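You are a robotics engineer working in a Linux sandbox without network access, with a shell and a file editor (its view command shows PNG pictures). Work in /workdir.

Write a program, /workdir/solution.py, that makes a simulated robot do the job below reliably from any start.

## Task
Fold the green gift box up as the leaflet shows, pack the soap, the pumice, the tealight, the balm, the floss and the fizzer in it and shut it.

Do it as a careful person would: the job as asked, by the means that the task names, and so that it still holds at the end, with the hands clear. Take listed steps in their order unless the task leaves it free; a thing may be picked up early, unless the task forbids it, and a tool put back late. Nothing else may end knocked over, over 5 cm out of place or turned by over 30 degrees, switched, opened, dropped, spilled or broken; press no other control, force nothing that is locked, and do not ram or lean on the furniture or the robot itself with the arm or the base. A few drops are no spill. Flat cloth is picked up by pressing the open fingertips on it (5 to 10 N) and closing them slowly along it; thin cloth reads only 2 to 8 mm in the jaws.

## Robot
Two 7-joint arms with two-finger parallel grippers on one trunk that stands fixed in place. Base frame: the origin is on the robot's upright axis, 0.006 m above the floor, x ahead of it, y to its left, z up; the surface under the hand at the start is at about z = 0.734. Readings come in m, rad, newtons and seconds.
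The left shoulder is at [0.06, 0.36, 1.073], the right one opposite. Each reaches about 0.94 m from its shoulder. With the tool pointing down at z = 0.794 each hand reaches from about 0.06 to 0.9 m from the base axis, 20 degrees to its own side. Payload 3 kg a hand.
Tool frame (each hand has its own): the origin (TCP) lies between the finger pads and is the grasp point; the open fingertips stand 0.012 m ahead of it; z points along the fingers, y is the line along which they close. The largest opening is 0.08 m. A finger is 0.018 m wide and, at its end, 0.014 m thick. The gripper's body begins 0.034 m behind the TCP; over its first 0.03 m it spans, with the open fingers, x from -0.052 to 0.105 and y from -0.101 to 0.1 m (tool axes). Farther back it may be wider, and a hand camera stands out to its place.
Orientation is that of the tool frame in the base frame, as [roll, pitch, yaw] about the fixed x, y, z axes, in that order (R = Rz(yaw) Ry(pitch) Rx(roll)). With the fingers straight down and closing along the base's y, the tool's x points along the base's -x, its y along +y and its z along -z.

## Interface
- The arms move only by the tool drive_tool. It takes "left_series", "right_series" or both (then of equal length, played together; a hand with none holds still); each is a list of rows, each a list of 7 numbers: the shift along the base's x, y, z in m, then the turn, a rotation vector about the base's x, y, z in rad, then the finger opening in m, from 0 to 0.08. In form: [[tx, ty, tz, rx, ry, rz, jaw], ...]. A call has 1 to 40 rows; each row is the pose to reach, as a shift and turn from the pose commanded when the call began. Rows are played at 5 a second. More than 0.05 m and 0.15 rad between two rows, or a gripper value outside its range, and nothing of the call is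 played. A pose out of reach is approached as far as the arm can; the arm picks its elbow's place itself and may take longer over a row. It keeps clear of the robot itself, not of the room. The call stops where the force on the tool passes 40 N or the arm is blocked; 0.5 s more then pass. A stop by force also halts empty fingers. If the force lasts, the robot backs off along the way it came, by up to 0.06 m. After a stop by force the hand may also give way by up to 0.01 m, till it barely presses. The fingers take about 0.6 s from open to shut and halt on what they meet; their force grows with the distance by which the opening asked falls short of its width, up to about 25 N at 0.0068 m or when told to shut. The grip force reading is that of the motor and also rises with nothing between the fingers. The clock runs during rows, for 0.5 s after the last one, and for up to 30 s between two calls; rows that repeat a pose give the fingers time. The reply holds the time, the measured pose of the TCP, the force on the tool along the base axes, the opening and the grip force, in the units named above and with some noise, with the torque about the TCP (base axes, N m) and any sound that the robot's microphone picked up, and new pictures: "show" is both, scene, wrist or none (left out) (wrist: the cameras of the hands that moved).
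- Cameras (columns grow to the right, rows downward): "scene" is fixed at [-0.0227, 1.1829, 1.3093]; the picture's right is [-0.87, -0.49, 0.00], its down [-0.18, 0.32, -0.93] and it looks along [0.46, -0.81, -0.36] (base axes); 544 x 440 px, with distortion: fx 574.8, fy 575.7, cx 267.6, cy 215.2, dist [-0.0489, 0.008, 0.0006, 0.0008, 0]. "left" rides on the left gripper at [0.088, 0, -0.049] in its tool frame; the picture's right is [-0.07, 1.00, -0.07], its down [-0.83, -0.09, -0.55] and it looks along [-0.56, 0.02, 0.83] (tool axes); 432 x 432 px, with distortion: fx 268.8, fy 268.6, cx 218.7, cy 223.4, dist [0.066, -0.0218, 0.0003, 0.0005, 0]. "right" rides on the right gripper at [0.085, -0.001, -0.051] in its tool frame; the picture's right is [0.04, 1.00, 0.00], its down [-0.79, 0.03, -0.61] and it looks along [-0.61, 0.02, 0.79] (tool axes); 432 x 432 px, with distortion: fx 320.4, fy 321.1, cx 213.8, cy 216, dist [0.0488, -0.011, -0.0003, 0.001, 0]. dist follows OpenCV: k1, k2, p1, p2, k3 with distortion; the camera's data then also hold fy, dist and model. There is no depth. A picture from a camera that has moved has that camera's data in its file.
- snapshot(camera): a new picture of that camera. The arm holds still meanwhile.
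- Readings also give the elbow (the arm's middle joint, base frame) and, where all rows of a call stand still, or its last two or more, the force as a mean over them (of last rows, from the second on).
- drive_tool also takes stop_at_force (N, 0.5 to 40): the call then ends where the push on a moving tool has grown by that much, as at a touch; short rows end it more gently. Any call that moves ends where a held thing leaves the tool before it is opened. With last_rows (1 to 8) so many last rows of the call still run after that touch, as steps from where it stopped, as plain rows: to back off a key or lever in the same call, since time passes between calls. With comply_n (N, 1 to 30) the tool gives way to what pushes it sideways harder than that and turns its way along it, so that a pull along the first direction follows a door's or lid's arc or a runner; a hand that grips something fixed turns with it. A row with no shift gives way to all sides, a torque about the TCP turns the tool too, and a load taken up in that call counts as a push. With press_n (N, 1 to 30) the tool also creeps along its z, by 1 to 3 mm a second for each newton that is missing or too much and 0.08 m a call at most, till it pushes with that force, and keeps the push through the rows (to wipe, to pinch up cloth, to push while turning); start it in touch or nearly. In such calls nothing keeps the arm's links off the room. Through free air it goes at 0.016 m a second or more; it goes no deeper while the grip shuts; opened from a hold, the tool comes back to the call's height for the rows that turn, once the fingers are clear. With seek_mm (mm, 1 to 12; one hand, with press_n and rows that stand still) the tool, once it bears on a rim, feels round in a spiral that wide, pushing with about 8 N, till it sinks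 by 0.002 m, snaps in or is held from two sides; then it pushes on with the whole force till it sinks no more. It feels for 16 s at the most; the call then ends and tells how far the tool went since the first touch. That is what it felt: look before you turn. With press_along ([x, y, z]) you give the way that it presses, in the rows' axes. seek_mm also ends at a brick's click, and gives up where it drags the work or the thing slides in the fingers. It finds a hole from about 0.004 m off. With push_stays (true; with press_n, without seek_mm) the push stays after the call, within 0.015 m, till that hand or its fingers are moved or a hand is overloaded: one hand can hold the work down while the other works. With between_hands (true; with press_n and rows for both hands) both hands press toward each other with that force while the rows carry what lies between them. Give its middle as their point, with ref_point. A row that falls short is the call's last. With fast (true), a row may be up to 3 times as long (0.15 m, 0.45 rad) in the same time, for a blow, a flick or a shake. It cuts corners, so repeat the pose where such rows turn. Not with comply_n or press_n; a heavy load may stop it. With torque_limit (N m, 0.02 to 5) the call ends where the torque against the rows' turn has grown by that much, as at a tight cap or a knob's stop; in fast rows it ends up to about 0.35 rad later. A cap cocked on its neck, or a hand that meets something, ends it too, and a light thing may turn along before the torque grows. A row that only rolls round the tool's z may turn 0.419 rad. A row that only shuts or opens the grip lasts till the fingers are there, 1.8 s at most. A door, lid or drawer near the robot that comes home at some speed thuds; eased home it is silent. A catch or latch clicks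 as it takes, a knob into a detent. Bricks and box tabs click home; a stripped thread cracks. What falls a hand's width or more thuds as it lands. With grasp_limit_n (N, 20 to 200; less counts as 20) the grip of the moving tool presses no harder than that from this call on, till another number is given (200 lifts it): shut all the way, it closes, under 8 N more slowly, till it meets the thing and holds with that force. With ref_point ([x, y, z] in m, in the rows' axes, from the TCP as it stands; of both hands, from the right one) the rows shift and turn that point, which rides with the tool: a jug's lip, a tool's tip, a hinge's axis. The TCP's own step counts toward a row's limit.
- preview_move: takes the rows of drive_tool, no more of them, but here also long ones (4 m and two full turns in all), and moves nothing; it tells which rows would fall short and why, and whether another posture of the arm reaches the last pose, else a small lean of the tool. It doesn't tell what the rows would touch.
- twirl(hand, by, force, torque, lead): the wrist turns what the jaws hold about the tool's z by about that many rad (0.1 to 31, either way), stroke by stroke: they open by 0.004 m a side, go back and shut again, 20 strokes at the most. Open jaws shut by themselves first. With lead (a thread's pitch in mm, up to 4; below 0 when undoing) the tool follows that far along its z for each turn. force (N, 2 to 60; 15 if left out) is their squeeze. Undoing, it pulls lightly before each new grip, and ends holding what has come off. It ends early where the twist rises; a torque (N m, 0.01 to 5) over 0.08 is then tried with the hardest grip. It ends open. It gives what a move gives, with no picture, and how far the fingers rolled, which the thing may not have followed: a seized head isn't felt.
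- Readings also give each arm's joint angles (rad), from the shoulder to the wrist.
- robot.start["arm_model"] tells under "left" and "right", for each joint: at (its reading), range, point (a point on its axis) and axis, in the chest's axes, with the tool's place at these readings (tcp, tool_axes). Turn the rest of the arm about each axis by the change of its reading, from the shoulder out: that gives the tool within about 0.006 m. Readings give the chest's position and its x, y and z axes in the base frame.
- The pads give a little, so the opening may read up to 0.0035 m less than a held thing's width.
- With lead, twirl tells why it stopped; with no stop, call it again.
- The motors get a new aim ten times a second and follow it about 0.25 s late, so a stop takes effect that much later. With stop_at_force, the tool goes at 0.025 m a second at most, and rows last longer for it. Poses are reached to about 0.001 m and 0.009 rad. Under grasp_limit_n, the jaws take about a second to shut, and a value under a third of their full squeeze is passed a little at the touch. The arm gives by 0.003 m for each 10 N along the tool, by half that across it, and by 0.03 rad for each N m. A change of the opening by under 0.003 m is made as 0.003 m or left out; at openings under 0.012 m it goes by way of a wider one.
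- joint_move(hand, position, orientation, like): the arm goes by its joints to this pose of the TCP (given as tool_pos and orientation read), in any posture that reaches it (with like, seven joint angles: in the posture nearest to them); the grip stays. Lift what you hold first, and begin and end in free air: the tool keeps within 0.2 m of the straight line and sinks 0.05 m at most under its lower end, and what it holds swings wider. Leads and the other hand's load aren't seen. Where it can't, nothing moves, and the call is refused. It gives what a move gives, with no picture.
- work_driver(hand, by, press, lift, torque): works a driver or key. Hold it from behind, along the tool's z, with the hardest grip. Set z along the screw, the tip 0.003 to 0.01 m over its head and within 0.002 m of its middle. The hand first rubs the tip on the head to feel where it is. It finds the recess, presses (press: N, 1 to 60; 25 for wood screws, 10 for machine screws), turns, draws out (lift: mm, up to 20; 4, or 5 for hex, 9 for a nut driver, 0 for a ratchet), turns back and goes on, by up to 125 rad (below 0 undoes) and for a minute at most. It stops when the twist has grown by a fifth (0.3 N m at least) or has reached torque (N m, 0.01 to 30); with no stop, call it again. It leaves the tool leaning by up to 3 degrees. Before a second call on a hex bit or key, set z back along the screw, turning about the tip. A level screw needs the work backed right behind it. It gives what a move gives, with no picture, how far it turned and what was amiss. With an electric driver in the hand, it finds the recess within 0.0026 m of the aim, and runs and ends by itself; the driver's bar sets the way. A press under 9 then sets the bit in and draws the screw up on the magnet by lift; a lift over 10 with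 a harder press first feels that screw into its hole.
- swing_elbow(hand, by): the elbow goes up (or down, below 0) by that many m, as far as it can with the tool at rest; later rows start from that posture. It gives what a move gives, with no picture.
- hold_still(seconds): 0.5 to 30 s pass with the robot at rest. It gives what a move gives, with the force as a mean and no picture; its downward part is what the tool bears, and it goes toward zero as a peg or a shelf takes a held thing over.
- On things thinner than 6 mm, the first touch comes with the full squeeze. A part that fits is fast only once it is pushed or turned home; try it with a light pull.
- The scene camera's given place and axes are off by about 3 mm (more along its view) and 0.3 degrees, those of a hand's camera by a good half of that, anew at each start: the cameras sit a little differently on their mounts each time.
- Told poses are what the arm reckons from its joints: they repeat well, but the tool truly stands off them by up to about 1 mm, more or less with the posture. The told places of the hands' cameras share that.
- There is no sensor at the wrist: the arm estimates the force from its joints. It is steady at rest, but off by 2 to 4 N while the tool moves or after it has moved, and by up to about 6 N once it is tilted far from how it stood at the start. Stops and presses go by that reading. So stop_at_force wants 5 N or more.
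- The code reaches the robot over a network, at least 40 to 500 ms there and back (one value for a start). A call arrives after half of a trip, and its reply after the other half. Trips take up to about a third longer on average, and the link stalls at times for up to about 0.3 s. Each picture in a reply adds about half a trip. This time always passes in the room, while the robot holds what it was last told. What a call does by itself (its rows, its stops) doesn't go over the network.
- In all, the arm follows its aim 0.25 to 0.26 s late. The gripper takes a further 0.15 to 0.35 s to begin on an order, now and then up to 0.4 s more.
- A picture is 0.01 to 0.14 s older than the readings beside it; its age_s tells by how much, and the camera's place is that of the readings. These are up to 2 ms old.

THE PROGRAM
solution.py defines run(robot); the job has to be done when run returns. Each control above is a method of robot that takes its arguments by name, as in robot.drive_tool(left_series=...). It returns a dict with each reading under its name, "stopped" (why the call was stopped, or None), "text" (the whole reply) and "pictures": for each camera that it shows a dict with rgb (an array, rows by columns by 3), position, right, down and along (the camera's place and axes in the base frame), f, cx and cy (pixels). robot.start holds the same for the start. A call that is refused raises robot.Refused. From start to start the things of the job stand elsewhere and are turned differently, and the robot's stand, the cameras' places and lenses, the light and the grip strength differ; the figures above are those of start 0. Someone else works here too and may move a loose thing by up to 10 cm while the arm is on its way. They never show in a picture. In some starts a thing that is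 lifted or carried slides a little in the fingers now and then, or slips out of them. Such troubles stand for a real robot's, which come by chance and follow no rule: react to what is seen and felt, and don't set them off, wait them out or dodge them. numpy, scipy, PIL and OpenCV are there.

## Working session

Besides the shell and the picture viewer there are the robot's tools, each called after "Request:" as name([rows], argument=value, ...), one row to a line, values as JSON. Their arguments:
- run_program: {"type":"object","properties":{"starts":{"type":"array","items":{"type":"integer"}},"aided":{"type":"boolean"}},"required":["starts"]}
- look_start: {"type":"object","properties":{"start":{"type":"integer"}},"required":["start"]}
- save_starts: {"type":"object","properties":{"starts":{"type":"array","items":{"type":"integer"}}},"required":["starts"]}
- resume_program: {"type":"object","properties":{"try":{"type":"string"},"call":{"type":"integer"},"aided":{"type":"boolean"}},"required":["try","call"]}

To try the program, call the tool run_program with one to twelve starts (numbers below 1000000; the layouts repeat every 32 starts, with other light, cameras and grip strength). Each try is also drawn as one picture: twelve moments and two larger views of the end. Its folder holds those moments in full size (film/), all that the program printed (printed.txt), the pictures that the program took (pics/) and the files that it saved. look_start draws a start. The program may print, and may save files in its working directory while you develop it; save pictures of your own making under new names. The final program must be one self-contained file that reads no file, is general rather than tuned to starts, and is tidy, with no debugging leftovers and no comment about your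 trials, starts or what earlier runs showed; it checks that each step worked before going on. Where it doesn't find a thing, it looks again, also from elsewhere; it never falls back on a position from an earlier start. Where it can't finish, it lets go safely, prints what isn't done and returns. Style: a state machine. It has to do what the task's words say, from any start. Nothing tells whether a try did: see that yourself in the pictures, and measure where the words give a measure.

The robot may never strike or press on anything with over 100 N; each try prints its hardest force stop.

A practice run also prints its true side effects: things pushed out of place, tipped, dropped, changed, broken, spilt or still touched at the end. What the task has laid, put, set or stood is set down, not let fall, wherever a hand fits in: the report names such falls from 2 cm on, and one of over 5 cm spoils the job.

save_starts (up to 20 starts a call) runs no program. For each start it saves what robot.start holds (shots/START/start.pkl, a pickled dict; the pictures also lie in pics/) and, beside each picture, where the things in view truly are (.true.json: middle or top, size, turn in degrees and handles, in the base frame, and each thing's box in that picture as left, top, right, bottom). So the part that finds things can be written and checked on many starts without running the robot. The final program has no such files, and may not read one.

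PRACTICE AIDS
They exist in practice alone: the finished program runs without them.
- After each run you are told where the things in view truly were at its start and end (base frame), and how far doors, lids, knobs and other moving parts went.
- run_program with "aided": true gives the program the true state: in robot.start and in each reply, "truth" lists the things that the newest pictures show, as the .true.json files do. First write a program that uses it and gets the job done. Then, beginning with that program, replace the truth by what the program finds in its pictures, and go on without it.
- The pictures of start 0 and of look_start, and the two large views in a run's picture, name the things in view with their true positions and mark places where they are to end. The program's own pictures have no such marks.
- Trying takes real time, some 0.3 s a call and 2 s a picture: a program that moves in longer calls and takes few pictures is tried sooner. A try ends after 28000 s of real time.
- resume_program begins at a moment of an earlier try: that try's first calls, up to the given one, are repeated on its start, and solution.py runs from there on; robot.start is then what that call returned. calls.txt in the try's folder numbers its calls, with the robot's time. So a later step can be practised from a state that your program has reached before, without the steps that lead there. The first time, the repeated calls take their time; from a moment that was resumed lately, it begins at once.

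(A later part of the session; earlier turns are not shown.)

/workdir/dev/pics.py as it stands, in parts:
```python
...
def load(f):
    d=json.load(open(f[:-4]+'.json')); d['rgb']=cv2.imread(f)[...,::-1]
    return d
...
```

Request:
run_program(starts=[340,341,342,345,349,350,352,353,358,366], aided=true)

```text
start 340: the program ran to its end; ended at 970 s after 391 calls; force stops 0; side effects: none; picture: runs/085_start340/film.png
truly, at the start (base frame, m): green gift box middle [0.527, -0.048, 0.746], turned -103.0 degrees; soap middle [0.483, -0.313, 0.753], turned 163.0 degrees; green gift box inside top [0.529, -0.049, 0.748], turned -103.0 degrees; pumice middle [0.649, -0.24, 0.754], turned 141.0 degrees; tealight middle [0.515, 0.183, 0.752], turned 81.0 degrees; balm middle [0.489, 0.355, 0.754], turned 45.0 degrees; floss middle [0.464, -0.232, 0.753], turned -71.0 degrees; fizzer middle [0.46, 0.12, 0.754], turned -156.0 degrees; green gift box right side middle [0.502, -0.156, 0.746], turned to 0.0 degrees (shut 90.0, open 0.0); green gift box right back ear middle [0.582, -0.175, 0.746], turned to 0.0 degrees (shut 90.0, open 0.0); green gift box right front ear middle [0.42, -0.136, 0.746], turned to 0.0 degrees (shut 90.0, open 0.0); green gift box left side middle [0.553, 0.059, 0.746], turned to 0.0 degrees (shut 90.0, open 0.0); green gift box left back ear middle [0.633, 0.04, 0.746], turned to 0.0 degrees (shut 90.0, open 0.0); green gift box right lid wing middle [0.663, -0.184, 0.746], turned to 0.0 degrees (shut 90.0, open 0.0); green gift box left front ear middle [0.471, 0.079, 0.746], turned to 0.0 degrees (shut 90.0, open 0.0); green gift box back wall middle [0.608, -0.068, 0.746], turned to -0.0 degrees (shut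 90.0, open 0.0)
truly, at the end (base frame, m): green gift box middle [0.524, 0.005, 0.746], turned -92.0 degrees; green gift box inside top [0.526, 0.005, 0.748], turned -92.0 degrees; green gift box left lid wing middle [0.532, 0.093, 0.771], turned to 87.5 degrees (shut 90.0, open 0.0); green gift box right lid wing middle [0.526, -0.082, 0.771], turned to 87.5 degrees (shut 90.0, open 0.0); green gift box left side middle [0.527, 0.096, 0.766], turned to 91.5 degrees (shut 90.0, open 0.0); green gift box right side middle [0.522, -0.086, 0.766], turned to 91.5 degrees (shut 90.0, open 0.0); green gift box lid middle [0.532, 0.005, 0.785], turned to 92.7 degrees (shut 90.0, open 0.0); green gift box back wall middle [0.59, 0.003, 0.766], turned to 86.5 degrees (shut 90.0, open 0.0); green gift box wall top middle [0.463, 0.007, 0.784], turned to 94.6 degrees (shut 90.0, open 0.0); green gift box lid flap middle [0.472, 0.007, 0.771], turned to 86.2 degrees (shut 90.0, open 0.0); green gift box inner wall middle [0.467, 0.007, 0.765], turned to 84.3 degrees (shut 90.0, open 0.0); green gift box front wall middle [0.46, 0.007, 0.766], turned to 89.2 degrees (shut 90.0, open 0.0); leaflet middle [0.989, 0.099, 0.878], turned -83.0 degrees
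truly, parts that move: green gift box right side turns from 90 (shut) to 0 (open) degrees: 0 at the start, 0 to 154.5 on the way, 91.5 at the end; green gift box right back ear turns from 90 (shut) to 0 (open) degrees: 0 at the start, -59.7 to 162.2 on the way, 89.3 at the end; green gift box right front ear turns from 90 (shut) to 0 (open) degrees: 0 at the start, -59.8 to 163.1 on the way, 89.5 at the end; green gift box left side turns from 90 (shut) to 0 (open) degrees: 0 at the start, -0.1 to 157.3 on the way, 91.5 at the end; green gift box left back ear turns from 90 (shut) to 0 (open) degrees: 0 at the start, -68.6 to 153.8 on the way, 89.3 at the end; green gift box right lid wing turns from 90 (shut) to 0 (open) degrees: 0 at the start, -0.3 to 104 on the way, 87.5 at the end; green gift box left front ear turns from 90 (shut) to 0 (open) degrees: 0 at the start, -68.6 to 161.9 on the way, 89.5 at the end; green gift box back wall turns from 90 (shut) to 0 (open) degrees: -0 at the start, -0.1 to 90.7 on the way, 86.5 at the end

start 341: the program ran to its end; ended at 904 s after 432 calls; force stops 0; side effects: none; picture: runs/085_start341/film.png
truly, at the start (base frame, m): green gift box middle [0.526, -0.164, 0.751], turned -81.0 degrees; soap middle [0.53, -0.385, 0.758], turned 132.0 degrees; green gift box inside top [0.528, -0.164, 0.752], turned -81.0 degrees; pumice middle [0.463, 0.245, 0.758], turned -70.0 degrees; tealight middle [0.496, -0.503, 0.757], turned 96.0 degrees; balm middle [0.429, 0.079, 0.759], turned -94.0 degrees; floss middle [0.457, -0.359, 0.758], turned -163.0 degrees; fizzer middle [0.507, 0.047, 0.759], turned -127.0 degrees; green gift box left side middle [0.508, -0.055, 0.751], turned to 0.0 degrees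 (shut 90.0, open 0.0); green gift box left back ear middle [0.59, -0.042, 0.751], turned to 0.0 degrees (shut 90.0, open 0.0); green gift box right front ear middle [0.461, -0.287, 0.751], turned to 0.0 degrees (shut 90.0, open 0.0); green gift box left front ear middle [0.425, -0.069, 0.751], turned to 0.0 degrees (shut 90.0, open 0.0); green gift box left lid wing middle [0.672, -0.038, 0.751], turned to 0.0 degrees (shut 90.0, open 0.0); green gift box inner wall middle [0.4, -0.185, 0.751], turned to 0.0 degrees (shut 90.0, open 0.0); green gift box wall top middle [0.422, -0.181, 0.751], turned to -0.0 degrees (shut 90.0, open 0.0); green gift box right side middle [0.544, -0.273, 0.751], turned to 0.0 degrees (shut 90.0, open 0.0)
truly, at the end (base frame, m): green gift box inside top [0.449, 0.013, 0.752], turned -87.0 degrees; green gift box left lid wing middle [0.447, 0.1, 0.775], turned to 87.5 degrees (shut 90.0, open 0.0); green gift box right lid wing middle [0.456, -0.074, 0.775], turned to 87.5 degrees (shut 90.0, open 0.0); green gift box left side middle [0.443, 0.104, 0.77], turned to 91.5 degrees (shut 90.0, open 0.0); green gift box right side middle [0.452, -0.078, 0.77], turned to 91.5 degrees (shut 90.0, open 0.0); green gift box lid middle [0.454, 0.013, 0.789], turned to 92.8 degrees (shut 90.0, open 0.0); green gift box back wall middle [0.512, 0.016, 0.77], turned to 86.5 degrees (shut 90.0, open 0.0); green gift box wall top middle [0.386, 0.01, 0.788], turned to 95.0 degrees (shut 90.0, open 0.0); green gift box lid flap middle [0.394, 0.01, 0.775], turned to 86.1 degrees (shut 90.0, open 0.0); green gift box inner wall middle [0.39, 0.01, 0.769], turned to 84.0 degrees (shut 90.0, open 0.0); green gift box front wall middle [0.383, 0.01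, 0.77], turned to 89.3 degrees (shut 90.0, open 0.0)
truly, parts that move: green gift box left side turns from 90 (shut) to 0 (open) degrees: 0 at the start, 0 to 157.3 on the way, 91.5 at the end; green gift box left back ear turns from 90 (shut) to 0 (open) degrees: 0 at the start, -68.6 to 163 on the way, 89.3 at the end; green gift box right front ear turns from 90 (shut) to 0 (open) degrees: 0 at the start, -67.3 to 163.5 on the way, 89.5 at the end; green gift box left front ear turns from 90 (shut) to 0 (open) degrees: 0 at the start, -68.6 to 165.1 on the way, 89.5 at the end; green gift box left lid wing turns from 90 (shut) to 0 (open) degrees: 0 at the start, -0.3 to 103.6 on the way, 87.5 at the end; green gift box inner wall turns from 90 (shut) to 0 (open) degrees: 0 at the start, 0 to 108.8 on the way, 84 at the end; green gift box wall top turns from 90 (shut) to 0 (open) degrees: -0 at the start, -0 to 98.5 on the way, 95 at the end; green gift box right side turns from 90 (shut) to 0 (open) degrees: 0 at the start, -0.4 to 156.9 on the way, 91.5 at the end

start 342: the program ran to its end; ended at 874 s after 411 calls; force stops 0; side effects: none; picture: runs/085_start342/film.png
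truly, at the start (base frame, m): green gift box middle [0.549, -0.158, 0.742], turned -105.0 degrees; soap middle [0.65, 0.037, 0.749], turned -81.0 degrees; green gift box inside top [0.551, -0.159, 0.744], turned -105.0 degrees; pumice middle [0.605, -0.469, 0.75], turned 55.0 degrees; tealight middle [0.703, 0.168, 0.749], turned -113.0 degrees; balm middle [0.551, -0.361, 0.749], turned -94.0 degrees; floss middle [0.468, -0.4, 0.75], turned -158.0 degrees; fizzer middle [0.58, 0.138, 0.751], turned 163.0 degrees; green gift box right front ear middle [0.438, -0.242, 0.742], turned to 0.0 degrees (shut 90.0, open 0.0); green gift box right side middle [0.52, -0.265, 0.742], turned to 0.0 degrees (shut 90.0, open 0.0); green gift box left front ear middle [0.497, -0.029, 0.742], turned to 0.0 degrees (shut 90.0, open 0.0); green gift box inner wall middle [0.426, -0.124, 0.742], turned to -0.0 degrees (shut 90.0, open 0.0); green gift box front wall middle [0.469, -0.136, 0.742], turned to -0.0 degrees (shut 90.0, open 0.0); green gift box wall top middle [0.447, -0.13, 0.742], turned to -0.0 degrees (shut 90.0, open 0.0); green gift box right back ear middle [0.599, -0.286, 0.742], turned to 0.0 degrees (shut 90.0, open 0.0); green gift box left side middle [0.578, -0.051, 0.742], turned to 0.0 degrees (shut 90.0, open 0.0)
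truly, at the end (base frame, m): green gift box middle [0.54, -0.003, 0.742], turned -94.0 degrees; green gift box inside top [0.542, -0.003, 0.744], turned -94.0 degrees; green gift box left lid wing middle [0.551, 0.084, 0.767], turned to 87.5 degrees (shut 90.0, open 0.0); green gift box right lid wing middle [0.538, -0.091, 0.767], turned to 87.5 degrees (shut 90.0, open 0.0); green gift box left side middle [0.546, 0.088, 0.761], turned to 91.5 degrees (shut 90.0, open 0.0); green gift box right side middle [0.534, -0.094, 0.761], turned to 91.5 degrees (shut 90.0, open 0.0); green gift box lid middle [0.547, -0.003, 0.781], turned to 92.8 degrees (shut 90.0, open 0.0); green gift box back wall middle [0.605, -0.007, 0.761], turned to 86.5 degrees (shut 90.0, open 0.0); green gift box wall top middle [0.479, 0.001, 0.78], turned to 94.9 degrees (shut 90.0, open 0.0); green gift box lid flap middle [0.487, 0.001, 0.767], turned to 86.1 degrees (shut 90.0, open 0.0); green gift box inner wall middle [0.483, 0.001, 0.761], turned to 84.0 degrees (shut 90.0, open 0.0); green gift box front wall middle [0.476, 0.002, 0.761], turned to 89.2 degrees (shut 90.0, open 0.0); leaflet middle [0.992, -0.009, 0.873], turned -74.0 degrees
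truly, parts that move: green gift box right front ear turns from 90 (shut) to 0 (open) degrees: 0 at the start, -66.1 to 158.2 on the way, 89.5 at the end; green gift box right side turns from 90 (shut) to 0 (open) degrees: 0 at the start, 0 to 156.5 on the way, 91.5 at the end; green gift box left front ear turns from 90 (shut) to 0 (open) degrees: 0 at the start, -60 to 161.5 on the way, 89.5 at the end; green gift box inner wall turns from 90 (shut) to 0 (open) degrees: -0 at the start, -0 to 109.4 on the way, 84 at the end; green gift box front wall turns from 90 (shut) to 0 (open) degrees: -0 at the start, -0.1 to 91.5 on the way, 89.2 at the end; green gift box wall top turns from 90 (shut) to 0 (open) degrees: -0 at the start, -0 to 98.8 on the way, 94.9 at the end; green gift box right back ear turns from 90 (shut) to 0 (open) degrees: 0 at the start, -66.1 to 155.3 on the way, 89.3 at the end; green gift box left side turns from 90 (shut) to 0 (open) degrees: 0 at the start, 0 to 154.6 on the way, 91.5 at the end

start 345: the program ran to its end; ended at 851 s after 417 calls; force stops 0; side effects: none; picture: runs/085_start345/film.png
truly, at the start (base frame, m): green gift box middle [0.617, -0.076, 0.737], turned -122.0 degrees; soap middle [0.578, 0.121, 0.745], turned -113.0 degrees; green gift box inside top [0.619, -0.077, 0.739], turned -122.0 degrees; pumice middle [0.521, -0.27, 0.745], turned 126.0 degrees; tealight middle [0.77, 0.047, 0.743], turned 141.0 degrees; balm middle [0.466, -0.203, 0.746], turned 137.0 degrees; floss middle [0.488, 0.242, 0.745], turned 104.0 degrees; fizzer middle [0.544, -0.453, 0.745], turned 106.0 degrees; green gift box left front ear middle [0.604, 0.062, 0.737], turned to 0.0 degrees (shut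 90.0, open 0.0); green gift box inner wall middle [0.509, -0.008, 0.737], turned to 0.0 degrees (shut 90.0, open 0.0); green gift box wall top middle [0.528, -0.02, 0.737], turned to -0.0 degrees (shut 90.0, open 0.0); green gift box left side middle [0.676, 0.018, 0.737], turned to 0.0 degrees (shut 90.0, open 0.0); green gift box front wall middle [0.547, -0.032, 0.737], turned to -0.0 degrees (shut 90.0, open 0.0); green gift box right side middle [0.558, -0.17, 0.737], turned to 0.0 degrees (shut 90.0, open 0.0); green gift box left back ear middle [0.746, -0.026, 0.737], turned to 0.0 degrees (shut 90.0, open 0.0); green gift box right back ear middle [0.628, -0.213, 0.737], turned to 0.0 degrees (shut 90.0, open 0.0)
truly, at the end (base frame, m): green gift box middle [0.532, 0.01, 0.737], turned -88.0 degrees; green gift box inside top [0.534, 0.01, 0.739], turned -88.0 degrees; green gift box left lid wing middle [0.533, 0.097, 0.762], turned to 87.5 degrees (shut 90.0, open 0.0); green gift box right lid wing middle [0.541, -0.078, 0.762], turned to 87.5 degrees (shut 90.0, open 0.0); green gift box left side middle [0.528, 0.1, 0.757], turned to 91.5 degrees (shut 90.0, open 0.0); green gift box right side middle [0.536, -0.081, 0.757], turned to 91.5 degrees (shut 90.0, open 0.0); green gift box lid middle [0.54, 0.01, 0.776], turned to 92.8 degrees (shut 90.0, open 0.0); green gift box back wall middle [0.598, 0.012, 0.757], turned to 86.5 degrees (shut 90.0, open 0.0); green gift box wall top middle [0.471, 0.007, 0.775], turned to 94.9 degrees (shut 90.0, open 0.0); green gift box lid flap middle [0.48, 0.007, 0.762], turned to 86.1 degrees (shut 90.0, open 0.0); green gift box inner wall middle [0.475, 0.007, 0.756], turned to 84.0 degrees (shut 90.0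, open 0.0); green gift box front wall middle [0.468, 0.007, 0.757], turned to 89.3 degrees (shut 90.0, open 0.0)
truly, parts that move: green gift box left front ear turns from 90 (shut) to 0 (open) degrees: 0 at the start, -61.7 to 166 on the way, 89.5 at the end; green gift box inner wall turns from 90 (shut) to 0 (open) degrees: 0 at the start, 0 to 109.8 on the way, 84 at the end; green gift box wall top turns from 90 (shut) to 0 (open) degrees: -0 at the start, -0 to 98.3 on the way, 94.9 at the end; green gift box left side turns from 90 (shut) to 0 (open) degrees: 0 at the start, 0 to 155.1 on the way, 91.5 at the end; green gift box front wall turns from 90 (shut) to 0 (open) degrees: -0 at the start, -0 to 91.7 on the way, 89.3 at the end; green gift box right side turns from 90 (shut) to 0 (open) degrees: 0 at the start, -0.1 to 156.2 on the way, 91.5 at the end; green gift box left back ear turns from 90 (shut) to 0 (open) degrees: 0 at the start, -61.7 to 163.5 on the way, 89.3 at the end; green gift box right back ear turns from 90 (shut) to 0 (open) degrees: 0 at the start, -64.9 to 157.7 on the way, 89.3 at the end

start 349: the program ran to its end; ended at 898 s after 438 calls; force stops 0; side effects: none; picture: runs/085_start349/film.png
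truly, at the start (base frame, m): green gift box middle [0.605, -0.091, 0.738], turned 114.0 degrees; soap middle [0.612, 0.267, 0.746], turned 111.0 degrees; green gift box inside top [0.603, -0.091, 0.739], turned 114.0 degrees; pumice middle [0.531, -0.42, 0.746], turned -69.0 degrees; tealight middle [0.518, 0.198, 0.744], turned 171.0 degrees; balm middle [0.683, -0.262, 0.745], turned 56.0 degrees; floss middle [0.505, 0.394, 0.745], turned 152.0 degrees; fizzer middle [0.54, -0.267, 0.746], turned -155.0 degrees; green gift box left back ear middle [0.574, -0.225, 0.738], turned to 0.0 degrees (shut 90.0, open 0.0); green gift box left lid wing middle [0.496, -0.249, 0.738], turned to 0.0 degrees (shut 90.0, open 0.0); green gift box left side middle [0.649, -0.192, 0.738], turned to 0.0 degrees (shut 90.0, open 0.0); green gift box back wall middle [0.529, -0.124, 0.738], turned to -0.0 degrees (shut 90.0, open 0.0); green gift box lid middle [0.457, -0.155, 0.738], turned to 0.0 degrees (shut 90.0, open 0.0); green gift box lid flap middle [0.39, -0.185, 0.738], turned to 0.0 degrees (shut 90.0, open 0.0); green gift box left front ear middle [0.726, -0.158, 0.738], turned to 0.0 degrees (shut 90.0, open 0.0); green gift box front wall middle [0.681, -0.057, 0.738], turned to -0.0 degrees (shut 90.0, open 0.0)
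truly, at the end (base frame, m): green gift box middle [0.478, -0.01, 0.738], turned -96.0 degrees; green gift box inside top [0.48, -0.01, 0.739], turned -96.0 degrees; green gift box left lid wing middle [0.492, 0.077, 0.763], turned to 87.6 degrees (shut 90.0, open 0.0); green gift box right lid wing middle [0.473, -0.097, 0.763], turned to 87.4 degrees (shut 90.0, open 0.0); green gift box left side middle [0.487, 0.081, 0.757], turned to 91.5 degrees (shut 90.0, open 0.0); green gift box right side middle [0.468, -0.1, 0.757], turned to 90.9 degrees (shut 90.0, open 0.0); green gift box lid middle [0.485, -0.01, 0.777], turned to 92.5 degrees (shut 90.0, open 0.0); green gift box back wall middle [0.543, -0.016, 0.757], turned to 86.5 degrees (shut 90.0, open 0.0); green gift box wall top middle [0.417, -0.003, 0.775], turned to 95.0 degrees (shut 90.0, open 0.0); green gift box lid flap middle [0.426, -0.004, 0.763], turned to 86.3 degrees (shut 90.0, open 0.0); green gift box inner wall middle [0.421, -0.004, 0.756], turned to 83.9 degrees (shut 90.0, open 0.0); green gift box front wall middle [0.414, -0.003, 0.757], turned to 89.2 degrees (shut 90.0, open 0.0); leaflet middle [0.956, -0.003, 0.869], turned -92.0 degrees
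truly, parts that move: green gift box left back ear turns from 90 (shut) to 0 (open) degrees: 0 at the start, -66.1 to 155 on the way, 89.3 at the end; green gift box left lid wing turns from 90 (shut) to 0 (open) degrees: 0 at the start, -0.3 to 103.8 on the way, 87.6 at the end; green gift box left side turns from 90 (shut) to 0 (open) degrees: 0 at the start, -0.1 to 156.5 on the way, 91.5 at the end; green gift box back wall turns from 90 (shut) to 0 (open) degrees: -0 at the start, -0.1 to 90.7 on the way, 86.5 at the end; green gift box lid turns from 90 (shut) to 0 (open) degrees: 0 at the start, -0.4 to 92.5 on the way, 92.5 at the end; green gift box lid flap turns from 90 (shut) to 0 (open) degrees: 0 at the start, -9.9 to 104 on the way, 86.3 at the end; green gift box left front ear turns from 90 (shut) to 0 (open) degrees: 0 at the start, -66.2 to 163.2 on the way, 89.5 at the end; green gift box front wall turns from 90 (shut) to 0 (open) degrees: -0 at the start, -0.1 to 91.6 on the way, 89.2 at the end

start 350: the program ran to its end; ended at 893 s after 410 calls; force stops 0; side effects: none; picture: runs/085_start350/film.png
truly, at the start (base frame, m): green gift box middle [0.666, 0.097, 0.745], turned -173.0 degrees; soap middle [0.71, 0.419, 0.753], turned 74.0 degrees; green gift box inside top [0.666, 0.095, 0.747], turned -173.0 degrees; pumice middle [0.635, 0.398, 0.754], turned 129.0 degrees; tealight middle [0.558, 0.283, 0.752], turned 169.0 degrees; balm middle [0.847, -0.201, 0.753], turned 175.0 degrees; floss middle [0.592, -0.196, 0.753], turned 11.0 degrees; fizzer middle [0.847, 0.031, 0.752], turned 46.0 degrees; green gift box right lid wing middle [0.585, -0.078, 0.745], turned to 0.0 degrees (shut 90.0, open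 0.0); green gift box right back ear middle [0.566, 0.002, 0.745], turned to 0.0 degrees (shut 90.0, open 0.0); green gift box lid middle [0.685, -0.063, 0.745], turned to -0.0 degrees (shut 90.0, open 0.0); green gift box lid flap middle [0.694, -0.136, 0.745], turned to 0.0 degrees (shut 90.0, open 0.0); green gift box back wall middle [0.676, 0.014, 0.745], turned to -0.0 degrees (shut 90.0, open 0.0); green gift box right side middle [0.556, 0.084, 0.745], turned to 0.0 degrees (shut 90.0, open 0.0); green gift box inner wall middle [0.651, 0.224, 0.745], turned to 0.0 degrees (shut 90.0, open 0.0); green gift box wall top middle [0.654, 0.202, 0.745], turned to -0.0 degrees (shut 90.0, open 0.0)
truly, at the end (base frame, m): green gift box inside top [0.587, 0.012, 0.747], turned -84.0 degrees; green gift box left lid wing middle [0.581, 0.099, 0.77], turned to 87.6 degrees (shut 90.0, open 0.0); green gift box right lid wing middle [0.599, -0.075, 0.77], turned to 87.6 degrees (shut 90.0, open 0.0); green gift box left side middle [0.577, 0.102, 0.764], turned to 91.6 degrees (shut 90.0, open 0.0); green gift box right side middle [0.595, -0.079, 0.764], turned to 91.6 degrees (shut 90.0, open 0.0); green gift box lid middle [0.593, 0.013, 0.784], turned to 92.6 degrees (shut 90.0, open 0.0); green gift box back wall middle [0.651, 0.018, 0.764], turned to 86.5 degrees (shut 90.0, open 0.0); green gift box wall top middle [0.525, 0.006, 0.783], turned to 92.9 degrees (shut 90.0, open 0.0); green gift box lid flap middle [0.533, 0.007, 0.77], turned to 86.3 degrees (shut 90.0, open 0.0); green gift box inner wall middle [0.529, 0.006, 0.764], turned to 86.0 degrees (shut 90.0, open 0.0); green gift box front wall middle [0.522, 0.005, 0.764], turned to 89.2 degrees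 (shut 90.0, open 0.0)
truly, parts that move: green gift box right lid wing turns from 90 (shut) to 0 (open) degrees: 0 at the start, -0.2 to 103.4 on the way, 87.6 at the end; green gift box right back ear turns from 90 (shut) to 0 (open) degrees: 0 at the start, -64.3 to 155.8 on the way, 89.3 at the end; green gift box lid turns from 90 (shut) to 0 (open) degrees: -0 at the start, -0.4 to 92.6 on the way, 92.6 at the end; green gift box lid flap turns from 90 (shut) to 0 (open) degrees: 0 at the start, -14 to 106 on the way, 86.3 at the end; green gift box back wall turns from 90 (shut) to 0 (open) degrees: -0 at the start, -0.1 to 90.7 on the way, 86.5 at the end; green gift box right side turns from 90 (shut) to 0 (open) degrees: 0 at the start, 0 to 156 on the way, 91.6 at the end; green gift box inner wall turns from 90 (shut) to 0 (open) degrees: 0 at the start, 0 to 109.9 on the way, 86 at the end; green gift box wall top turns from 90 (shut) to 0 (open) degrees: -0 at the start, -0 to 98.8 on the way, 92.9 at the end

start 352: the program ran to its end; ended at 779 s after 380 calls; force stops 0; side effects: none; picture: runs/085_start352/film.png
truly, at the start (base frame, m): green gift box middle [0.605, 0.095, 0.735], turned -109.0 degrees; soap middle [0.555, -0.177, 0.743], turned 102.0 degrees; green gift box inside top [0.607, 0.094, 0.736], turned -109.0 degrees; pumice middle [0.74, -0.125, 0.743], turned -120.0 degrees; tealight middle [0.703, 0.296, 0.741], turned -69.0 degrees; balm middle [0.511, 0.454, 0.742], turned -104.0 degrees; floss middle [0.556, 0.314, 0.742], turned -124.0 degrees; fizzer middle [0.517, -0.046, 0.743], turned -58.0 degrees; green gift box right side middle [0.57, -0.01, 0.735], turned to 0.0 degrees (shut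 90.0, open 0.0); green gift box right back ear middle [0.648, -0.036, 0.735], turned to 0.0 degrees (shut 90.0, open 0.0); green gift box right front ear middle [0.49, 0.017, 0.735], turned to 0.0 degrees (shut 90.0, open 0.0); green gift box left front ear middle [0.561, 0.226, 0.735], turned to 0.0 degrees (shut 90.0, open 0.0); green gift box right lid wing middle [0.728, -0.053, 0.735], turned to 0.0 degrees (shut 90.0, open 0.0); green gift box left side middle [0.641, 0.2, 0.735], turned to 0.0 degrees (shut 90.0, open 0.0); green gift box back wall middle [0.684, 0.068, 0.735], turned to -0.0 degrees (shut 90.0, open 0.0); green gift box inner wall middle [0.485, 0.136, 0.735], turned to 0.0 degrees (shut 90.0, open 0.0)
truly, at the end (base frame, m): green gift box middle [0.564, 0.01, 0.735], turned -86.0 degrees; green gift box inside top [0.566, 0.01, 0.736], turned -86.0 degrees; green gift box right lid wing middle [0.575, -0.077, 0.76], turned to 87.5 degrees (shut 90.0, open 0.0); green gift box left lid wing middle [0.562, 0.098, 0.76], turned to 87.5 degrees (shut 90.0, open 0.0); green gift box right side middle [0.571, -0.081, 0.754], turned to 91.5 degrees (shut 90.0, open 0.0); green gift box left side middle [0.557, 0.101, 0.754], turned to 91.4 degrees (shut 90.0, open 0.0); green gift box lid middle [0.571, 0.011, 0.774], turned to 92.5 degrees (shut 90.0, open 0.0); green gift box back wall middle [0.629, 0.015, 0.754], turned to 86.5 degrees (shut 90.0, open 0.0); green gift box wall top middle [0.503, 0.005, 0.773], turned to 91.4 degrees (shut 90.0, open 0.0); green gift box lid flap middle [0.512, 0.006, 0.76], turned to 86.4 degrees (shut 90.0, open 0.0); green gift box inner wall middle [0.507, 0.006, 0.754], turned to 87.6 degrees (shut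 90.0, open 0.0); green gift box front wall middle [0.5, 0.005, 0.754], turned to 89.2 degrees (shut 90.0, open 0.0)
truly, parts that move: green gift box right side turns from 90 (shut) to 0 (open) degrees: 0 at the start, 0 to 156.7 on the way, 91.5 at the end; green gift box right back ear turns from 90 (shut) to 0 (open) degrees: 0 at the start, -66.7 to 155.1 on the way, 89.3 at the end; green gift box right front ear turns from 90 (shut) to 0 (open) degrees: 0 at the start, -66.7 to 159.8 on the way, 89.5 at the end; green gift box left front ear turns from 90 (shut) to 0 (open) degrees: 0 at the start, -61.3 to 161.3 on the way, 89.5 at the end; green gift box right lid wing turns from 90 (shut) to 0 (open) degrees: 0 at the start, 0 to 102.7 on the way, 87.5 at the end; green gift box left side turns from 90 (shut) to 0 (open) degrees: 0 at the start, 0 to 155 on the way, 91.4 at the end; green gift box back wall turns from 90 (shut) to 0 (open) degrees: -0 at the start, -0.1 to 90.7 on the way, 86.5 at the end; green gift box inner wall turns from 90 (shut) to 0 (open) degrees: 0 at the start, 0 to 109.9 on the way, 87.6 at the end

start 353: the program ran to its end; ended at 822 s after 391 calls; force stops 0; side effects: none; picture: runs/085_start353/film.png
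truly, at the start (base frame, m): green gift box middle [0.574, -0.001, 0.743], turned -83.0 degrees; soap middle [0.67, 0.163, 0.751], turned -133.0 degrees; green gift box inside top [0.576, 0.0, 0.744], turned -83.0 degrees; pumice middle [0.626, -0.322, 0.751], turned 113.0 degrees; tealight middle [0.621, -0.195, 0.749], turned 68.0 degrees; balm middle [0.742, -0.274, 0.75], turned 90.0 degrees; floss middle [0.504, 0.227, 0.749], turned 124.0 degrees; fizzer middle [0.616, 0.24, 0.751], turned 102.0 degrees; green gift box right front ear middle [0.505, -0.121, 0.743], turned to 0.0 degrees (shut 90.0, open 0.0); green gift box left back ear middle [0.642, 0.119, 0.743], turned to 0.0 degrees (shut 90.0, open 0.0); green gift box left side middle [0.561, 0.109, 0.743], turned to 0.0 degrees (shut 90.0, open 0.0); green gift box right side middle [0.588, -0.11, 0.743], turned to 0.0 degrees (shut 90.0, open 0.0); green gift box left lid wing middle [0.724, 0.12, 0.743], turned to 0.0 degrees (shut 90.0, open 0.0); green gift box left front ear middle [0.477, 0.098, 0.743], turned to 0.0 degrees (shut 90.0, open 0.0); green gift box inner wall middle [0.448, -0.017, 0.743], turned to -0.0 degrees (shut 90.0, open 0.0); green gift box wall top middle [0.47, -0.014, 0.743], turned to -0.0 degrees (shut 90.0, open 0.0)
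truly, at the end (base frame, m): green gift box inside top [0.58, 0.011, 0.744], turned -84.0 degrees; green gift box right lid wing middle [0.592, -0.076, 0.768], turned to 87.5 degrees (shut 90.0, open 0.0); green gift box left lid wing middle [0.574, 0.099, 0.768], turned to 87.6 degrees (shut 90.0, open 0.0); green gift box right side middle [0.588, -0.08, 0.762], turned to 91.4 degrees (shut 90.0, open 0.0); green gift box left side middle [0.569, 0.101, 0.762], turned to 91.5 degrees (shut 90.0, open 0.0); green gift box lid middle [0.586, 0.012, 0.782], turned to 92.4 degrees (shut 90.0, open 0.0); green gift box back wall middle [0.643, 0.018, 0.762], turned to 86.5 degrees (shut 90.0, open 0.0); green gift box wall top middle [0.518, 0.005, 0.78], turned to 94.4 degrees (shut 90.0, open 0.0); green gift box lid flap middle [0.526, 0.005, 0.768], turned to 86.4 degrees (shut 90.0, open 0.0); green gift box inner wall middle [0.522, 0.005, 0.762], turned to 84.6 degrees (shut 90.0, open 0.0); green gift box front wall middle [0.514, 0.004, 0.762], turned to 89.2 degrees (shut 90.0, open 0.0)
truly, parts that move: green gift box right front ear turns from 90 (shut) to 0 (open) degrees: 0 at the start, -62.4 to 161.6 on the way, 89.5 at the end; green gift box left back ear turns from 90 (shut) to 0 (open) degrees: 0 at the start, -62.4 to 157.8 on the way, 89.3 at the end; green gift box left side turns from 90 (shut) to 0 (open) degrees: 0 at the start, 0 to 155.4 on the way, 91.5 at the end; green gift box right side turns from 90 (shut) to 0 (open) degrees: 0 at the start, 0 to 155.3 on the way, 91.4 at the end; green gift box left lid wing turns from 90 (shut) to 0 (open) degrees: 0 at the start, 0 to 104 on the way, 87.6 at the end; green gift box left front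 ear turns from 90 (shut) to 0 (open) degrees: 0 at the start, -62.5 to 159.6 on the way, 89.5 at the end; green gift box inner wall turns from 90 (shut) to 0 (open) degrees: -0 at the start, -0 to 110.4 on the way, 84.6 at the end; green gift box wall top turns from 90 (shut) to 0 (open) degrees: -0 at the start, -0 to 98.6 on the way, 94.4 at the end

start 358: the program ran to its end; ended at 836 s after 404 calls; force stops 0; side effects: none; picture: runs/085_start358/film.png
truly, at the start (base frame, m): green gift box middle [0.556, -0.05, 0.75], turned 69.0 degrees; soap middle [0.508, 0.332, 0.758], turned 56.0 degrees; green gift box inside top [0.554, -0.05, 0.751], turned 69.0 degrees; pumice middle [0.685, 0.22, 0.759], turned 95.0 degrees; tealight middle [0.501, 0.243, 0.756], turned 118.0 degrees; balm middle [0.604, -0.329, 0.758], turned 93.0 degrees; floss middle [0.742, -0.22, 0.757], turned -47.0 degrees; fizzer middle [0.432, -0.297, 0.758], turned -59.0 degrees; green gift box left front ear middle [0.595, -0.183, 0.75], turned to 0.0 degrees (shut 90.0, open 0.0); green gift box left side middle [0.517, -0.154, 0.75], turned to 0.0 degrees (shut 90.0, open 0.0); green gift box wall top middle [0.655, -0.088, 0.75], turned to -0.0 degrees (shut 90.0, open 0.0); green gift box inner wall middle [0.675, -0.095, 0.75], turned to -0.0 degrees (shut 90.0, open 0.0); green gift box front wall middle [0.634, -0.08, 0.75], turned to -0.0 degrees (shut 90.0, open 0.0); green gift box right back ear middle [0.518, 0.082, 0.75], turned to 0.0 degrees (shut 90.0, open 0.0); green gift box left back ear middle [0.44, -0.124, 0.75], turned to 0.0 degrees (shut 90.0, open 0.0); green gift box right lid wing middle [0.439, 0.102, 0.75], turned to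 0.0 degrees (shut 90.0, open 0.0)
truly, at the end (base frame, m): green gift box middle [0.483, -0.005, 0.75], turned -89.0 degrees; green gift box inside top [0.485, -0.005, 0.751], turned -89.0 degrees; green gift box left lid wing middle [0.487, 0.082, 0.775], turned to 87.5 degrees (shut 90.0, open 0.0); green gift box right lid wing middle [0.489, -0.093, 0.775], turned to 87.5 degrees (shut 90.0, open 0.0); green gift box left side middle [0.483, 0.086, 0.769], turned to 91.5 degrees (shut 90.0, open 0.0); green gift box right side middle [0.484, -0.096, 0.769], turned to 91.5 degrees (shut 90.0, open 0.0); green gift box lid middle [0.491, -0.005, 0.789], turned to 92.7 degrees (shut 90.0, open 0.0); green gift box back wall middle [0.549, -0.005, 0.769], turned to 86.5 degrees (shut 90.0, open 0.0); green gift box wall top middle [0.422, -0.006, 0.788], turned to 93.7 degrees (shut 90.0, open 0.0); green gift box lid flap middle [0.431, -0.006, 0.775], turned to 86.2 degrees (shut 90.0, open 0.0); green gift box inner wall middle [0.426, -0.006, 0.769], turned to 85.3 degrees (shut 90.0, open 0.0); green gift box front wall middle [0.419, -0.006, 0.769], turned to 89.2 degrees (shut 90.0, open 0.0); leaflet middle [0.938, 0.073, 0.881], turned -70.0 degrees
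truly, parts that move: green gift box left front ear turns from 90 (shut) to 0 (open) degrees: 0 at the start, -66.3 to 160.9 on the way, 89.5 at the end; green gift box left side turns from 90 (shut) to 0 (open) degrees: 0 at the start, -0.1 to 156.6 on the way, 91.5 at the end; green gift box wall top turns from 90 (shut) to 0 (open) degrees: -0 at the start, -0 to 98.6 on the way, 93.7 at the end; green gift box inner wall turns from 90 (shut) to 0 (open) degrees: -0 at the start, -0 to 106.1 on the way, 85.3 at the end; green gift box front wall turns from 90 (shut) to 0 (open) degrees: -0 at the start, -0 to 91.5 on the way, 89.2 at the end; green gift box right back ear turns from 90 (shut) to 0 (open) degrees: 0 at the start, -61.4 to 162.1 on the way, 89.3 at the end; green gift box left back ear turns from 90 (shut) to 0 (open) degrees: 0 at the start, -66.2 to 155.4 on the way, 89.3 at the end; green gift box right lid wing turns from 90 (shut) to 0 (open) degrees: 0 at the start, -0.3 to 103.6 on the way, 87.5 at the end

start 366: the program ran to its end; ended at 938 s after 459 calls; force stops 0; side effects: none; picture: runs/085_start366/film.png
truly, at the start (base frame, m): green gift box middle [0.658, 0.029, 0.742], turned 91.0 degrees; soap middle [0.807, -0.185, 0.75], turned -36.0 degrees; green gift box inside top [0.656, 0.029, 0.744], turned 91.0 degrees; pumice middle [0.647, 0.226, 0.75], turned -170.0 degrees; tealight middle [0.692, -0.32, 0.749], turned 51.0 degrees; balm middle [0.565, 0.241, 0.75], turned 11.0 degrees; floss middle [0.776, 0.305, 0.749], turned 130.0 degrees; fizzer middle [0.673, -0.192, 0.75], turned -7.0 degrees; green gift box right back ear middle [0.574, 0.138, 0.742], turned to 0.0 degrees (shut 90.0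, open 0.0); green gift box right lid wing middle [0.493, 0.127, 0.742], turned to 0.0 degrees (shut 90.0, open 0.0); green gift box left lid wing middle [0.495, -0.074, 0.742], turned to 0.0 degrees (shut 90.0, open 0.0); green gift box left back ear middle [0.577, -0.083, 0.742], turned to 0.0 degrees (shut 90.0, open 0.0); green gift box right side middle [0.656, 0.139, 0.742], turned to -0.0 degrees (shut 90.0, open 0.0); green gift box left side middle [0.659, -0.082, 0.742], turned to 0.0 degrees (shut 90.0, open 0.0); green gift box right front ear middle [0.74, 0.14, 0.742], turned to 0.0 degrees (shut 90.0, open 0.0); green gift box back wall middle [0.574, 0.028, 0.742], turned to -0.0 degrees (shut 90.0, open 0.0)
truly, at the end (base frame, m): green gift box middle [0.597, 0.004, 0.742], turned -87.0 degrees; green gift box inside top [0.599, 0.004, 0.744], turned -87.0 degrees; green gift box right lid wing middle [0.607, -0.084, 0.768], turned to 87.5 degrees (shut 90.0, open 0.0); green gift box left lid wing middle [0.597, 0.091, 0.768], turned to 87.4 degrees (shut 90.0, open 0.0); green gift box right side middle [0.602, -0.087, 0.762], turned to 91.2 degrees (shut 90.0, open 0.0); green gift box left side middle [0.593, 0.095, 0.762], turned to 91.1 degrees (shut 90.0, open 0.0); green gift box lid middle [0.605, 0.004, 0.781], turned to 92.5 degrees (shut 90.0, open 0.0); green gift box back wall middle [0.663, 0.007, 0.762], turned to 86.5 degrees (shut 90.0, open 0.0); green gift box wall top middle [0.536, 0.0, 0.78], turned to 89.7 degrees (shut 90.0, open 0.0); green gift box lid flap middle [0.545, 0.001, 0.768], turned to 86.4 degrees (shut 90.0, open 0.0); green gift box inner wall middle [0.54, 0.001, 0.762], turned to 89.2 degrees (shut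 90.0, open 0.0); green gift box front wall middle [0.533, 0.0, 0.762], turned to 89.2 degrees (shut 90.0, open 0.0); leaflet middle [1.036, -0.07, 0.874], turned -98.0 degrees
truly, parts that move: green gift box right back ear turns from 90 (shut) to 0 (open) degrees: 0 at the start, -60.8 to 155.9 on the way, 89.3 at the end; green gift box right lid wing turns from 90 (shut) to 0 (open) degrees: 0 at the start, -0.1 to 103.4 on the way, 87.5 at the end; green gift box left lid wing turns from 90 (shut) to 0 (open) degrees: 0 at the start, -0.3 to 104 on the way, 87.4 at the end; green gift box left back ear turns from 90 (shut) to 0 (open) degrees: 0 at the start, -56.6 to 155.3 on the way, 89.3 at the end; green gift box right side turns from 90 (shut) to 0 (open) degrees: -0 at the start, -0.1 to 154.9 on the way, 91.2 at the end; green gift box left side turns from 90 (shut) to 0 (open) degrees: 0 at the start, 0 to 153.6 on the way, 91.1 at the end; green gift box right front ear turns from 90 (shut) to 0 (open) degrees: 0 at the start, -60.8 to 159.1 on the way, 89.5 at the end; green gift box back wall turns from 90 (shut) to 0 (open) degrees: -0 at the start, -0.1 to 90.7 on the way, 86.5 at the end
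```

```bash
cd /workdir; dev/s 085
```

```text
== 085_start340
> feel_table 19 t21  table 745.1 [0.745, 0.748] 406.5 -91.4 [0.96, 0.95, 0.92, 0.91, 0.90, 0.75]
 29 [-1 err [ 0.1 -0.1 -0.7]][1 err [-1.1  0.8  0.4]]38 fizz flos teal pumi 87 FEEL_B SLIDE 102 RAISE_-1 114 RAISE_1 125 128 SLIDE 139 FOLD_E1 152 FOLD_E-1 165 SLIDE 176 ROLL_F-1 click LOCK_F-1(F2,26) 198 201 CREASE1 219 CREASE-1 235 CREASE1 248 251 soap 268 pumi 287 teal 306 balm 325 flos 344 fizz 363 {balm 0.95 0. -5.7  w-1 r8} 369LOWER_-1(F5,31) TUCK_F-1 PRESS_-1 
> check_lid 386 t962  box sup 0.74 err [ 1.1 -2.2] 0.0 at [ -6. 119.] -1 ba 89/86 li 90/93
The box is folded, packed and shut.
end 391 968 cpu 39
== 085_start341
> feel_table 19 t15  table 749.3 [0.749, 0.752] 333.0 -86.4 [1.00, 0.93, 0.92, 0.87, 0.84, 0.84]
 29 [-1 err [0.3 0.1 0.3]][1 err [-0.1  0.4 -0.4]]38 balm pumi 
raise_sides: the pumice is not in the grip as it should be
 66 pumi fizz 93 FEEL_B SLIDE 108 RAISE_-1(F9,25) 120 SLIDE 131 RAISE_1 142 145 SLIDE 156 FOLD_E1 170 SLIDE 181 FOLD_E-1 194 SLIDE 205 ROLL_F-1 click LOCK_F-1 228 231 SLIDE 242 CREASE1 260 CREASE-1 276 CREASE-1 289 292 soap 309 pumi 328 teal 347 balm 366 flos 385 fizz 404 410LOWER_-1(F5,28) TUCK_F-1 PRESS_-1 
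> check_lid 427 t898  box sup 0.69 err [0.4 0.4] -0.4 at [ -6. 115.] -1 ba 85/86 li 94/93
The box is folded, packed and shut.
end 432 904 cpu 43
== 085_start342
> feel_table 19 t16  table 741.2 [0.741, 0.744] 429.0 -93.0 [0.97, 0.95, 0.93, 0.87, 0.84, 0.79]
 29 [-1 err [ 0.3 -0.2  0.1]][1 err [-0.5  0.6 -1.1]]38 balm fizz soap teal 86 FEEL_B SLIDE 101 RAISE_-1 114 RAISE_1 125 128 SLIDE 139 FOLD_E1 152 FOLD_E-1 165 SLIDE 176 ROLL_F-1 click LOCK_F-1 197 200 CREASE1 218 CREASE-1 234 CREASE1 247 250 soap 
pack: the soap is no longer under the hand
 265 soap 286 pumi 306 teal 325 balm 344 {balm 0.90 -1.6 -3.7  w-1 r9} flos 364 fizz 383 {balm 0.89 -1.1 -3.9  w-1 r9} 389LOWER_-1(F6,29) TUCK_F-1 PRESS_-1 
> check_lid 406 t868  box sup 0.54 err [0.1 2.2] -0.1 at [ -5. 111.] -1 ba 94/86 li 85/93
The box is folded, packed and shut.
end 411 874 cpu 40
== 085_start345
> feel_table 19 t13  table 736.2 [0.736, 0.739] 418.5 -87.4 [0.98, 0.97, 0.94, 0.93, 0.88, 0.74]
 29 [-1 err [0.3 0.  0.1]][1 err [-0.1  0.6 -0.3]]39 balm {balm 1.00 0.3 0.6  w-0 ((0, 1, 2), 0)} flos soap teal 110 FEEL_B SLIDE 125 RAISE_-1 137 RAISE_1 148 151 SLIDE 162 FOLD_E1 175 FOLD_E-1 188 SLIDE 199 ROLL_F-1 click LOCK_F-1(F5,25) 220 223 CREASE1 241 CREASE-1 257 CREASE-1 270 273 soap 290 pumi 309 teal 328 balm {balm 1.00 0.6 1.1  w-0 ((0, 1, 2), 0)} 349 flos 370 fizz 389 {balm 3.83 -0.5 -4.6  w-0 r8} 395LOWER_1(F29,6) TUCK_F1 PRESS_1 
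> check_lid 412 t845  box sup 0.71 err [0.7 1.5] 0.5 at [ -6. 115.] -0 ba 88/86 li 91/93
The box is folded, packed and shut.
end 417 850 cpu 44
== 085_start349
> feel_table 19 t14  table 736.3 [0.736, 0.739] 364.5 -95.4 [0.97, 0.97, 0.92, 0.86, 0.80, 0.76]
 29 [-1 err [-0.  -0.3  0.3]][1 err [ 0.5  0.  -0.8]]38 teal 
raise_sides: the tealight is not in the grip as it should be
 55 teal fizz balm 91 FEEL_B SLIDE 106 SLIDE 117 SLIDE 129 RAISE_-1 140 SLIDE 151 RAISE_1 162 165 SLIDE 176 FOLD_E1 189 SLIDE 200 FOLD_E-1 213 SLIDE 224 ROLL_F-1 click LOCK_F-1(F6,25) 245 248 CREASE1 266 CREASE-1 282 CREASE1 295 298 soap 315 pumi 334 teal 353 balm 372 flos 391 fizz 410 {balm 0.95 0.3 -4.2  w-0 r8} 416LOWER_1(F29,5) TUCK_F1 PRESS_1 
> check_lid 433 t892  box sup 0.73 err [0.1 1. ] -0.3 at [ -2. 114.] -1 ba 85/86 li 94/92
The box is folded, packed and shut.
end 438 897 cpu 43
== 085_start350
> feel_table 19 t16  table 743.7 [0.744, 0.747] 486.0 -83.8 [0.99, 0.96, 0.95, 0.87, 0.87, 0.82]
 28 [-1 err [-0.6  0.2 -0.4]][1 err [ 0.3 -0.2 -0.1]]37 flos fizz balm 73 FEEL_B SLIDE 89 SLIDE 101 RAISE_-1 114 RAISE_1 125 128 SLIDE 139 FOLD_E1 152 FOLD_E-1 165 SLIDE 176 ROLL_F-1 click LOCK_F-1 197 200 CREASE1 218 CREASE-1 234 CREASE-1 247 250 soap 267 pumi 286 teal 
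pack: the tealight is no longer under the hand
 303 teal 324 balm 343 flos 362 fizz 382 388LOWER_1(F28,6) TUCK_F1 PRESS_1 
> check_lid 405 t887  box sup 0.80 err [-0.3  0. ] 0.0 at [ -1. 100.] -0 ba 86/86 li 93/93
The box is folded, packed and shut.
end 410 893 cpu 40
== 085_start352
> feel_table 19 t12  table 733.8 [0.733, 0.736] 453.0 -85.2 [0.98, 0.96, 0.96, 0.87, 0.81, 0.70]
 29 [-1 err [-0.1 -0.2 -0.2]][1 err [ 0.2  0.1 -0.1]]38 fizz soap pumi 75 FEEL_B SLIDE 90 RAISE_-1 102 RAISE_1 113 116 SLIDE 127 FOLD_E1 140 FOLD_E-1 153 SLIDE 164 ROLL_F-1 click LOCK_F-1 186 189 CREASE1 207 CREASE-1 223 CREASE-1 236 239 soap 256 pumi 276 teal 295 balm 314 flos 333 fizz 352 358LOWER_1(F27,10) TUCK_F1 PRESS_1 
> check_lid 375 t774  box sup 0.73 err [-0.4  1.6] 0.2 at [ -2. 111.] -1 ba 88/86 li 91/92
The box is folded, packed and shut.
end 380 779 cpu 38
== 085_start353
> feel_table 19 t15  table 741.5 [0.741, 0.744] 465.0 -84.2 [0.97, 0.97, 0.94, 0.85, 0.84, 0.71]
 28 [-1 err [-0.2 -0.1  0.4]][1 err [0.2 0.3 0. ]]38 flos fizz teal soap 84 FEEL_B SLIDE 99 RAISE_-1 112 RAISE_1 123 126 SLIDE 137 FOLD_E1 150 FOLD_E-1 163 SLIDE 174 ROLL_F-1 click LOCK_F-1 198 201 CREASE1 219 CREASE-1 
> crease_lid 235 t472  box sup 0.66 err [0.4 1. ] -0.2 at [ -3. 110.] 0 ba 42 li 1/0 lw 33/57 rw 70/56
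 CREASE-1 248 251 soap 268 pumi 287 teal 306 balm 325 flos 344 fizz 363 369LOWER_1(F30,6) TUCK_F1 PRESS_1 
> check_lid 386 t816  box sup 0.57 err [1.2 0.1] 0.1 at [  1. 115.] 0 ba 100/86 li 80/92
The box is folded, packed and shut.
end 391 822 cpu 39
== 085_start358
> feel_table 19 t12  table 748.8 [0.748, 0.751] 373.5 -89.0 [0.96, 0.96, 0.94, 0.86, 0.85, 0.76]
 29 [-1 err [ 0.3 -0.2 -0.4]][1 err [-0.1  0.5 -0.2]]38 teal pumi SET_DO(F7,1) flos 74 FEEL_B SLIDE 89 SLIDE 100 SLIDE 112 RAISE_-1 123 RAISE_1 134 137 SLIDE 148 FOLD_E1 161 FOLD_E-1 175 SLIDE 186 ROLL_F-1 click LOCK_F-1 208 211 CREASE1 
> crease_lid 229 t444  box sup 0.65 err [-0.1  0.4] -0.3 at [  4. 108.] -0 ba 41 li 2/0 lw -4/0 rw 79/56
 CREASE-1 245 CREASE1 258 261 soap 279 pumi 298 teal 317 balm 337 flos 357 fizz 376 {balm 0.86 0.4 -5.6  w-0 r6} 382LOWER_-1(F7,28) TUCK_F-1 PRESS_-1 
> check_lid 399 t830  box sup 0.68 err [ 0.6 -1.6] -0.7 at [  9. 110.] -1 ba 86/86 li 93/93
The box is folded, packed and shut.
end 404 836 cpu 39
== 085_start366
> feel_table 19 t15  table 741.0 [0.741, 0.744] 511.5 -87.8 [0.98, 0.96, 0.95, 0.91, 0.88, 0.69]
 28 [-1 err [-0.2 -0.5  0.1]][1 err [ 0.5  0.4 -0.4]]37 balm pumi fizz soap 83 FEEL_B SLIDE 98 SLIDE 109 SLIDE 124 RAISE_-1 136 RAISE_1 147 150 SLIDE 161 FOLD_E1 174 FOLD_E-1 187 SLIDE 198 ROLL_F-1 click LOCK_F-1 220 223 CREASE1 241 CREASE-1 257 CREASE-1 270 274 soap 291 pumi 
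pack: the pumice is not in the grip as it should be
 311 pumi {pumi 0.96 0.2 0.1  -1 w-1 ((0, 1, 2), 0)} 353 teal 372 balm 392 {balm 0.91 -4.1 0.6  w-1 r10} flos 412 fizz 431 {balm 0.92 -3.7 -0.9  w-1 r10} 437LOWER_1(F27,8) TUCK_F1 PRESS_1 
> check_lid 454 t932  box sup 0.77 err [-0.4  0.4] 0.2 at [-1. 85.] 1 ba 85/86 li 94/92
The box is folded, packed and shut.
end 459 938 cpu 45
```

```bash
cd /workdir; cat solution.py; ls pics | head -30; ls shots/3 shots/3/pics; python - <<'E'
import json,glob
for s in range(0,32):
    for f in glob.glob(f'/workdir/shots/{s}/pics/*scene*.true.json'):
        d=json.load(open(f)); d=d if isinstance(d,list) else d.get('things',d)
        print(s,[t for t in d if 'leaflet' in t['name']])
E
```

```text
import sys; sys.path.insert(0,'/workdir/dev')
import shim
def run(robot): shim.run(robot,)
shots/3:
pics
start.pkl

shots/3/pics:
000_left.json
000_left.png
000_left.true.json
000_right.json
000_right.png
000_right.true.json
000_scene.json
000_scene.png
000_scene.true.json
0 []
1 []
2 []
3 []
4 []
5 []
6 []
7 []
8 []
9 []
10 []
11 []
12 []
13 []
14 []
15 []
16 []
17 []
18 []
19 []
20 []
21 []
22 []
23 []
24 []
25 []
26 []
27 []
28 []
29 []
30 []
31 []
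```

```bash
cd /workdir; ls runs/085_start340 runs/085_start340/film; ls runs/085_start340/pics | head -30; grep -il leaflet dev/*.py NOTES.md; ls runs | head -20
```

```text
runs/085_start340:
calls.txt
detail.txt
film
film.png
log.txt
looks.pkl
pics
printed.txt
solution.py
states.pkl

runs/085_start340/film:
00_0s.png
01_46s.png
02_72s.png
03_113s.png
04_145s.png
05_219s.png
06_289s.png
07_411s.png
08_512s.png
09_703s.png
10_824s.png
11_970s.png
000_left.json
000_left.png
000_right.json
000_right.png
000_scene.json
000_scene.png
003_left.json
003_left.png
004_right.json
004_right.png
007_left.json
007_left.png
008_right.json
008_right.png
010_left.json
010_left.png
011_right.json
011_right.png
014_left.json
014_left.png
015_right.json
015_right.png
017_left.json
017_left.png
018_right.json
018_right.png
021_left.json
021_left.png
022_right.json
022_right.png
003_start0
004_start0
005_start2
006_start2
007_start2
008_start2
009_start2
010_start2
011_start2
012_start2
013_start2
014_start2
015_start2
016_start2
017_start2
018_start2
019_start2
020_start2
021_start2
022_start2
```

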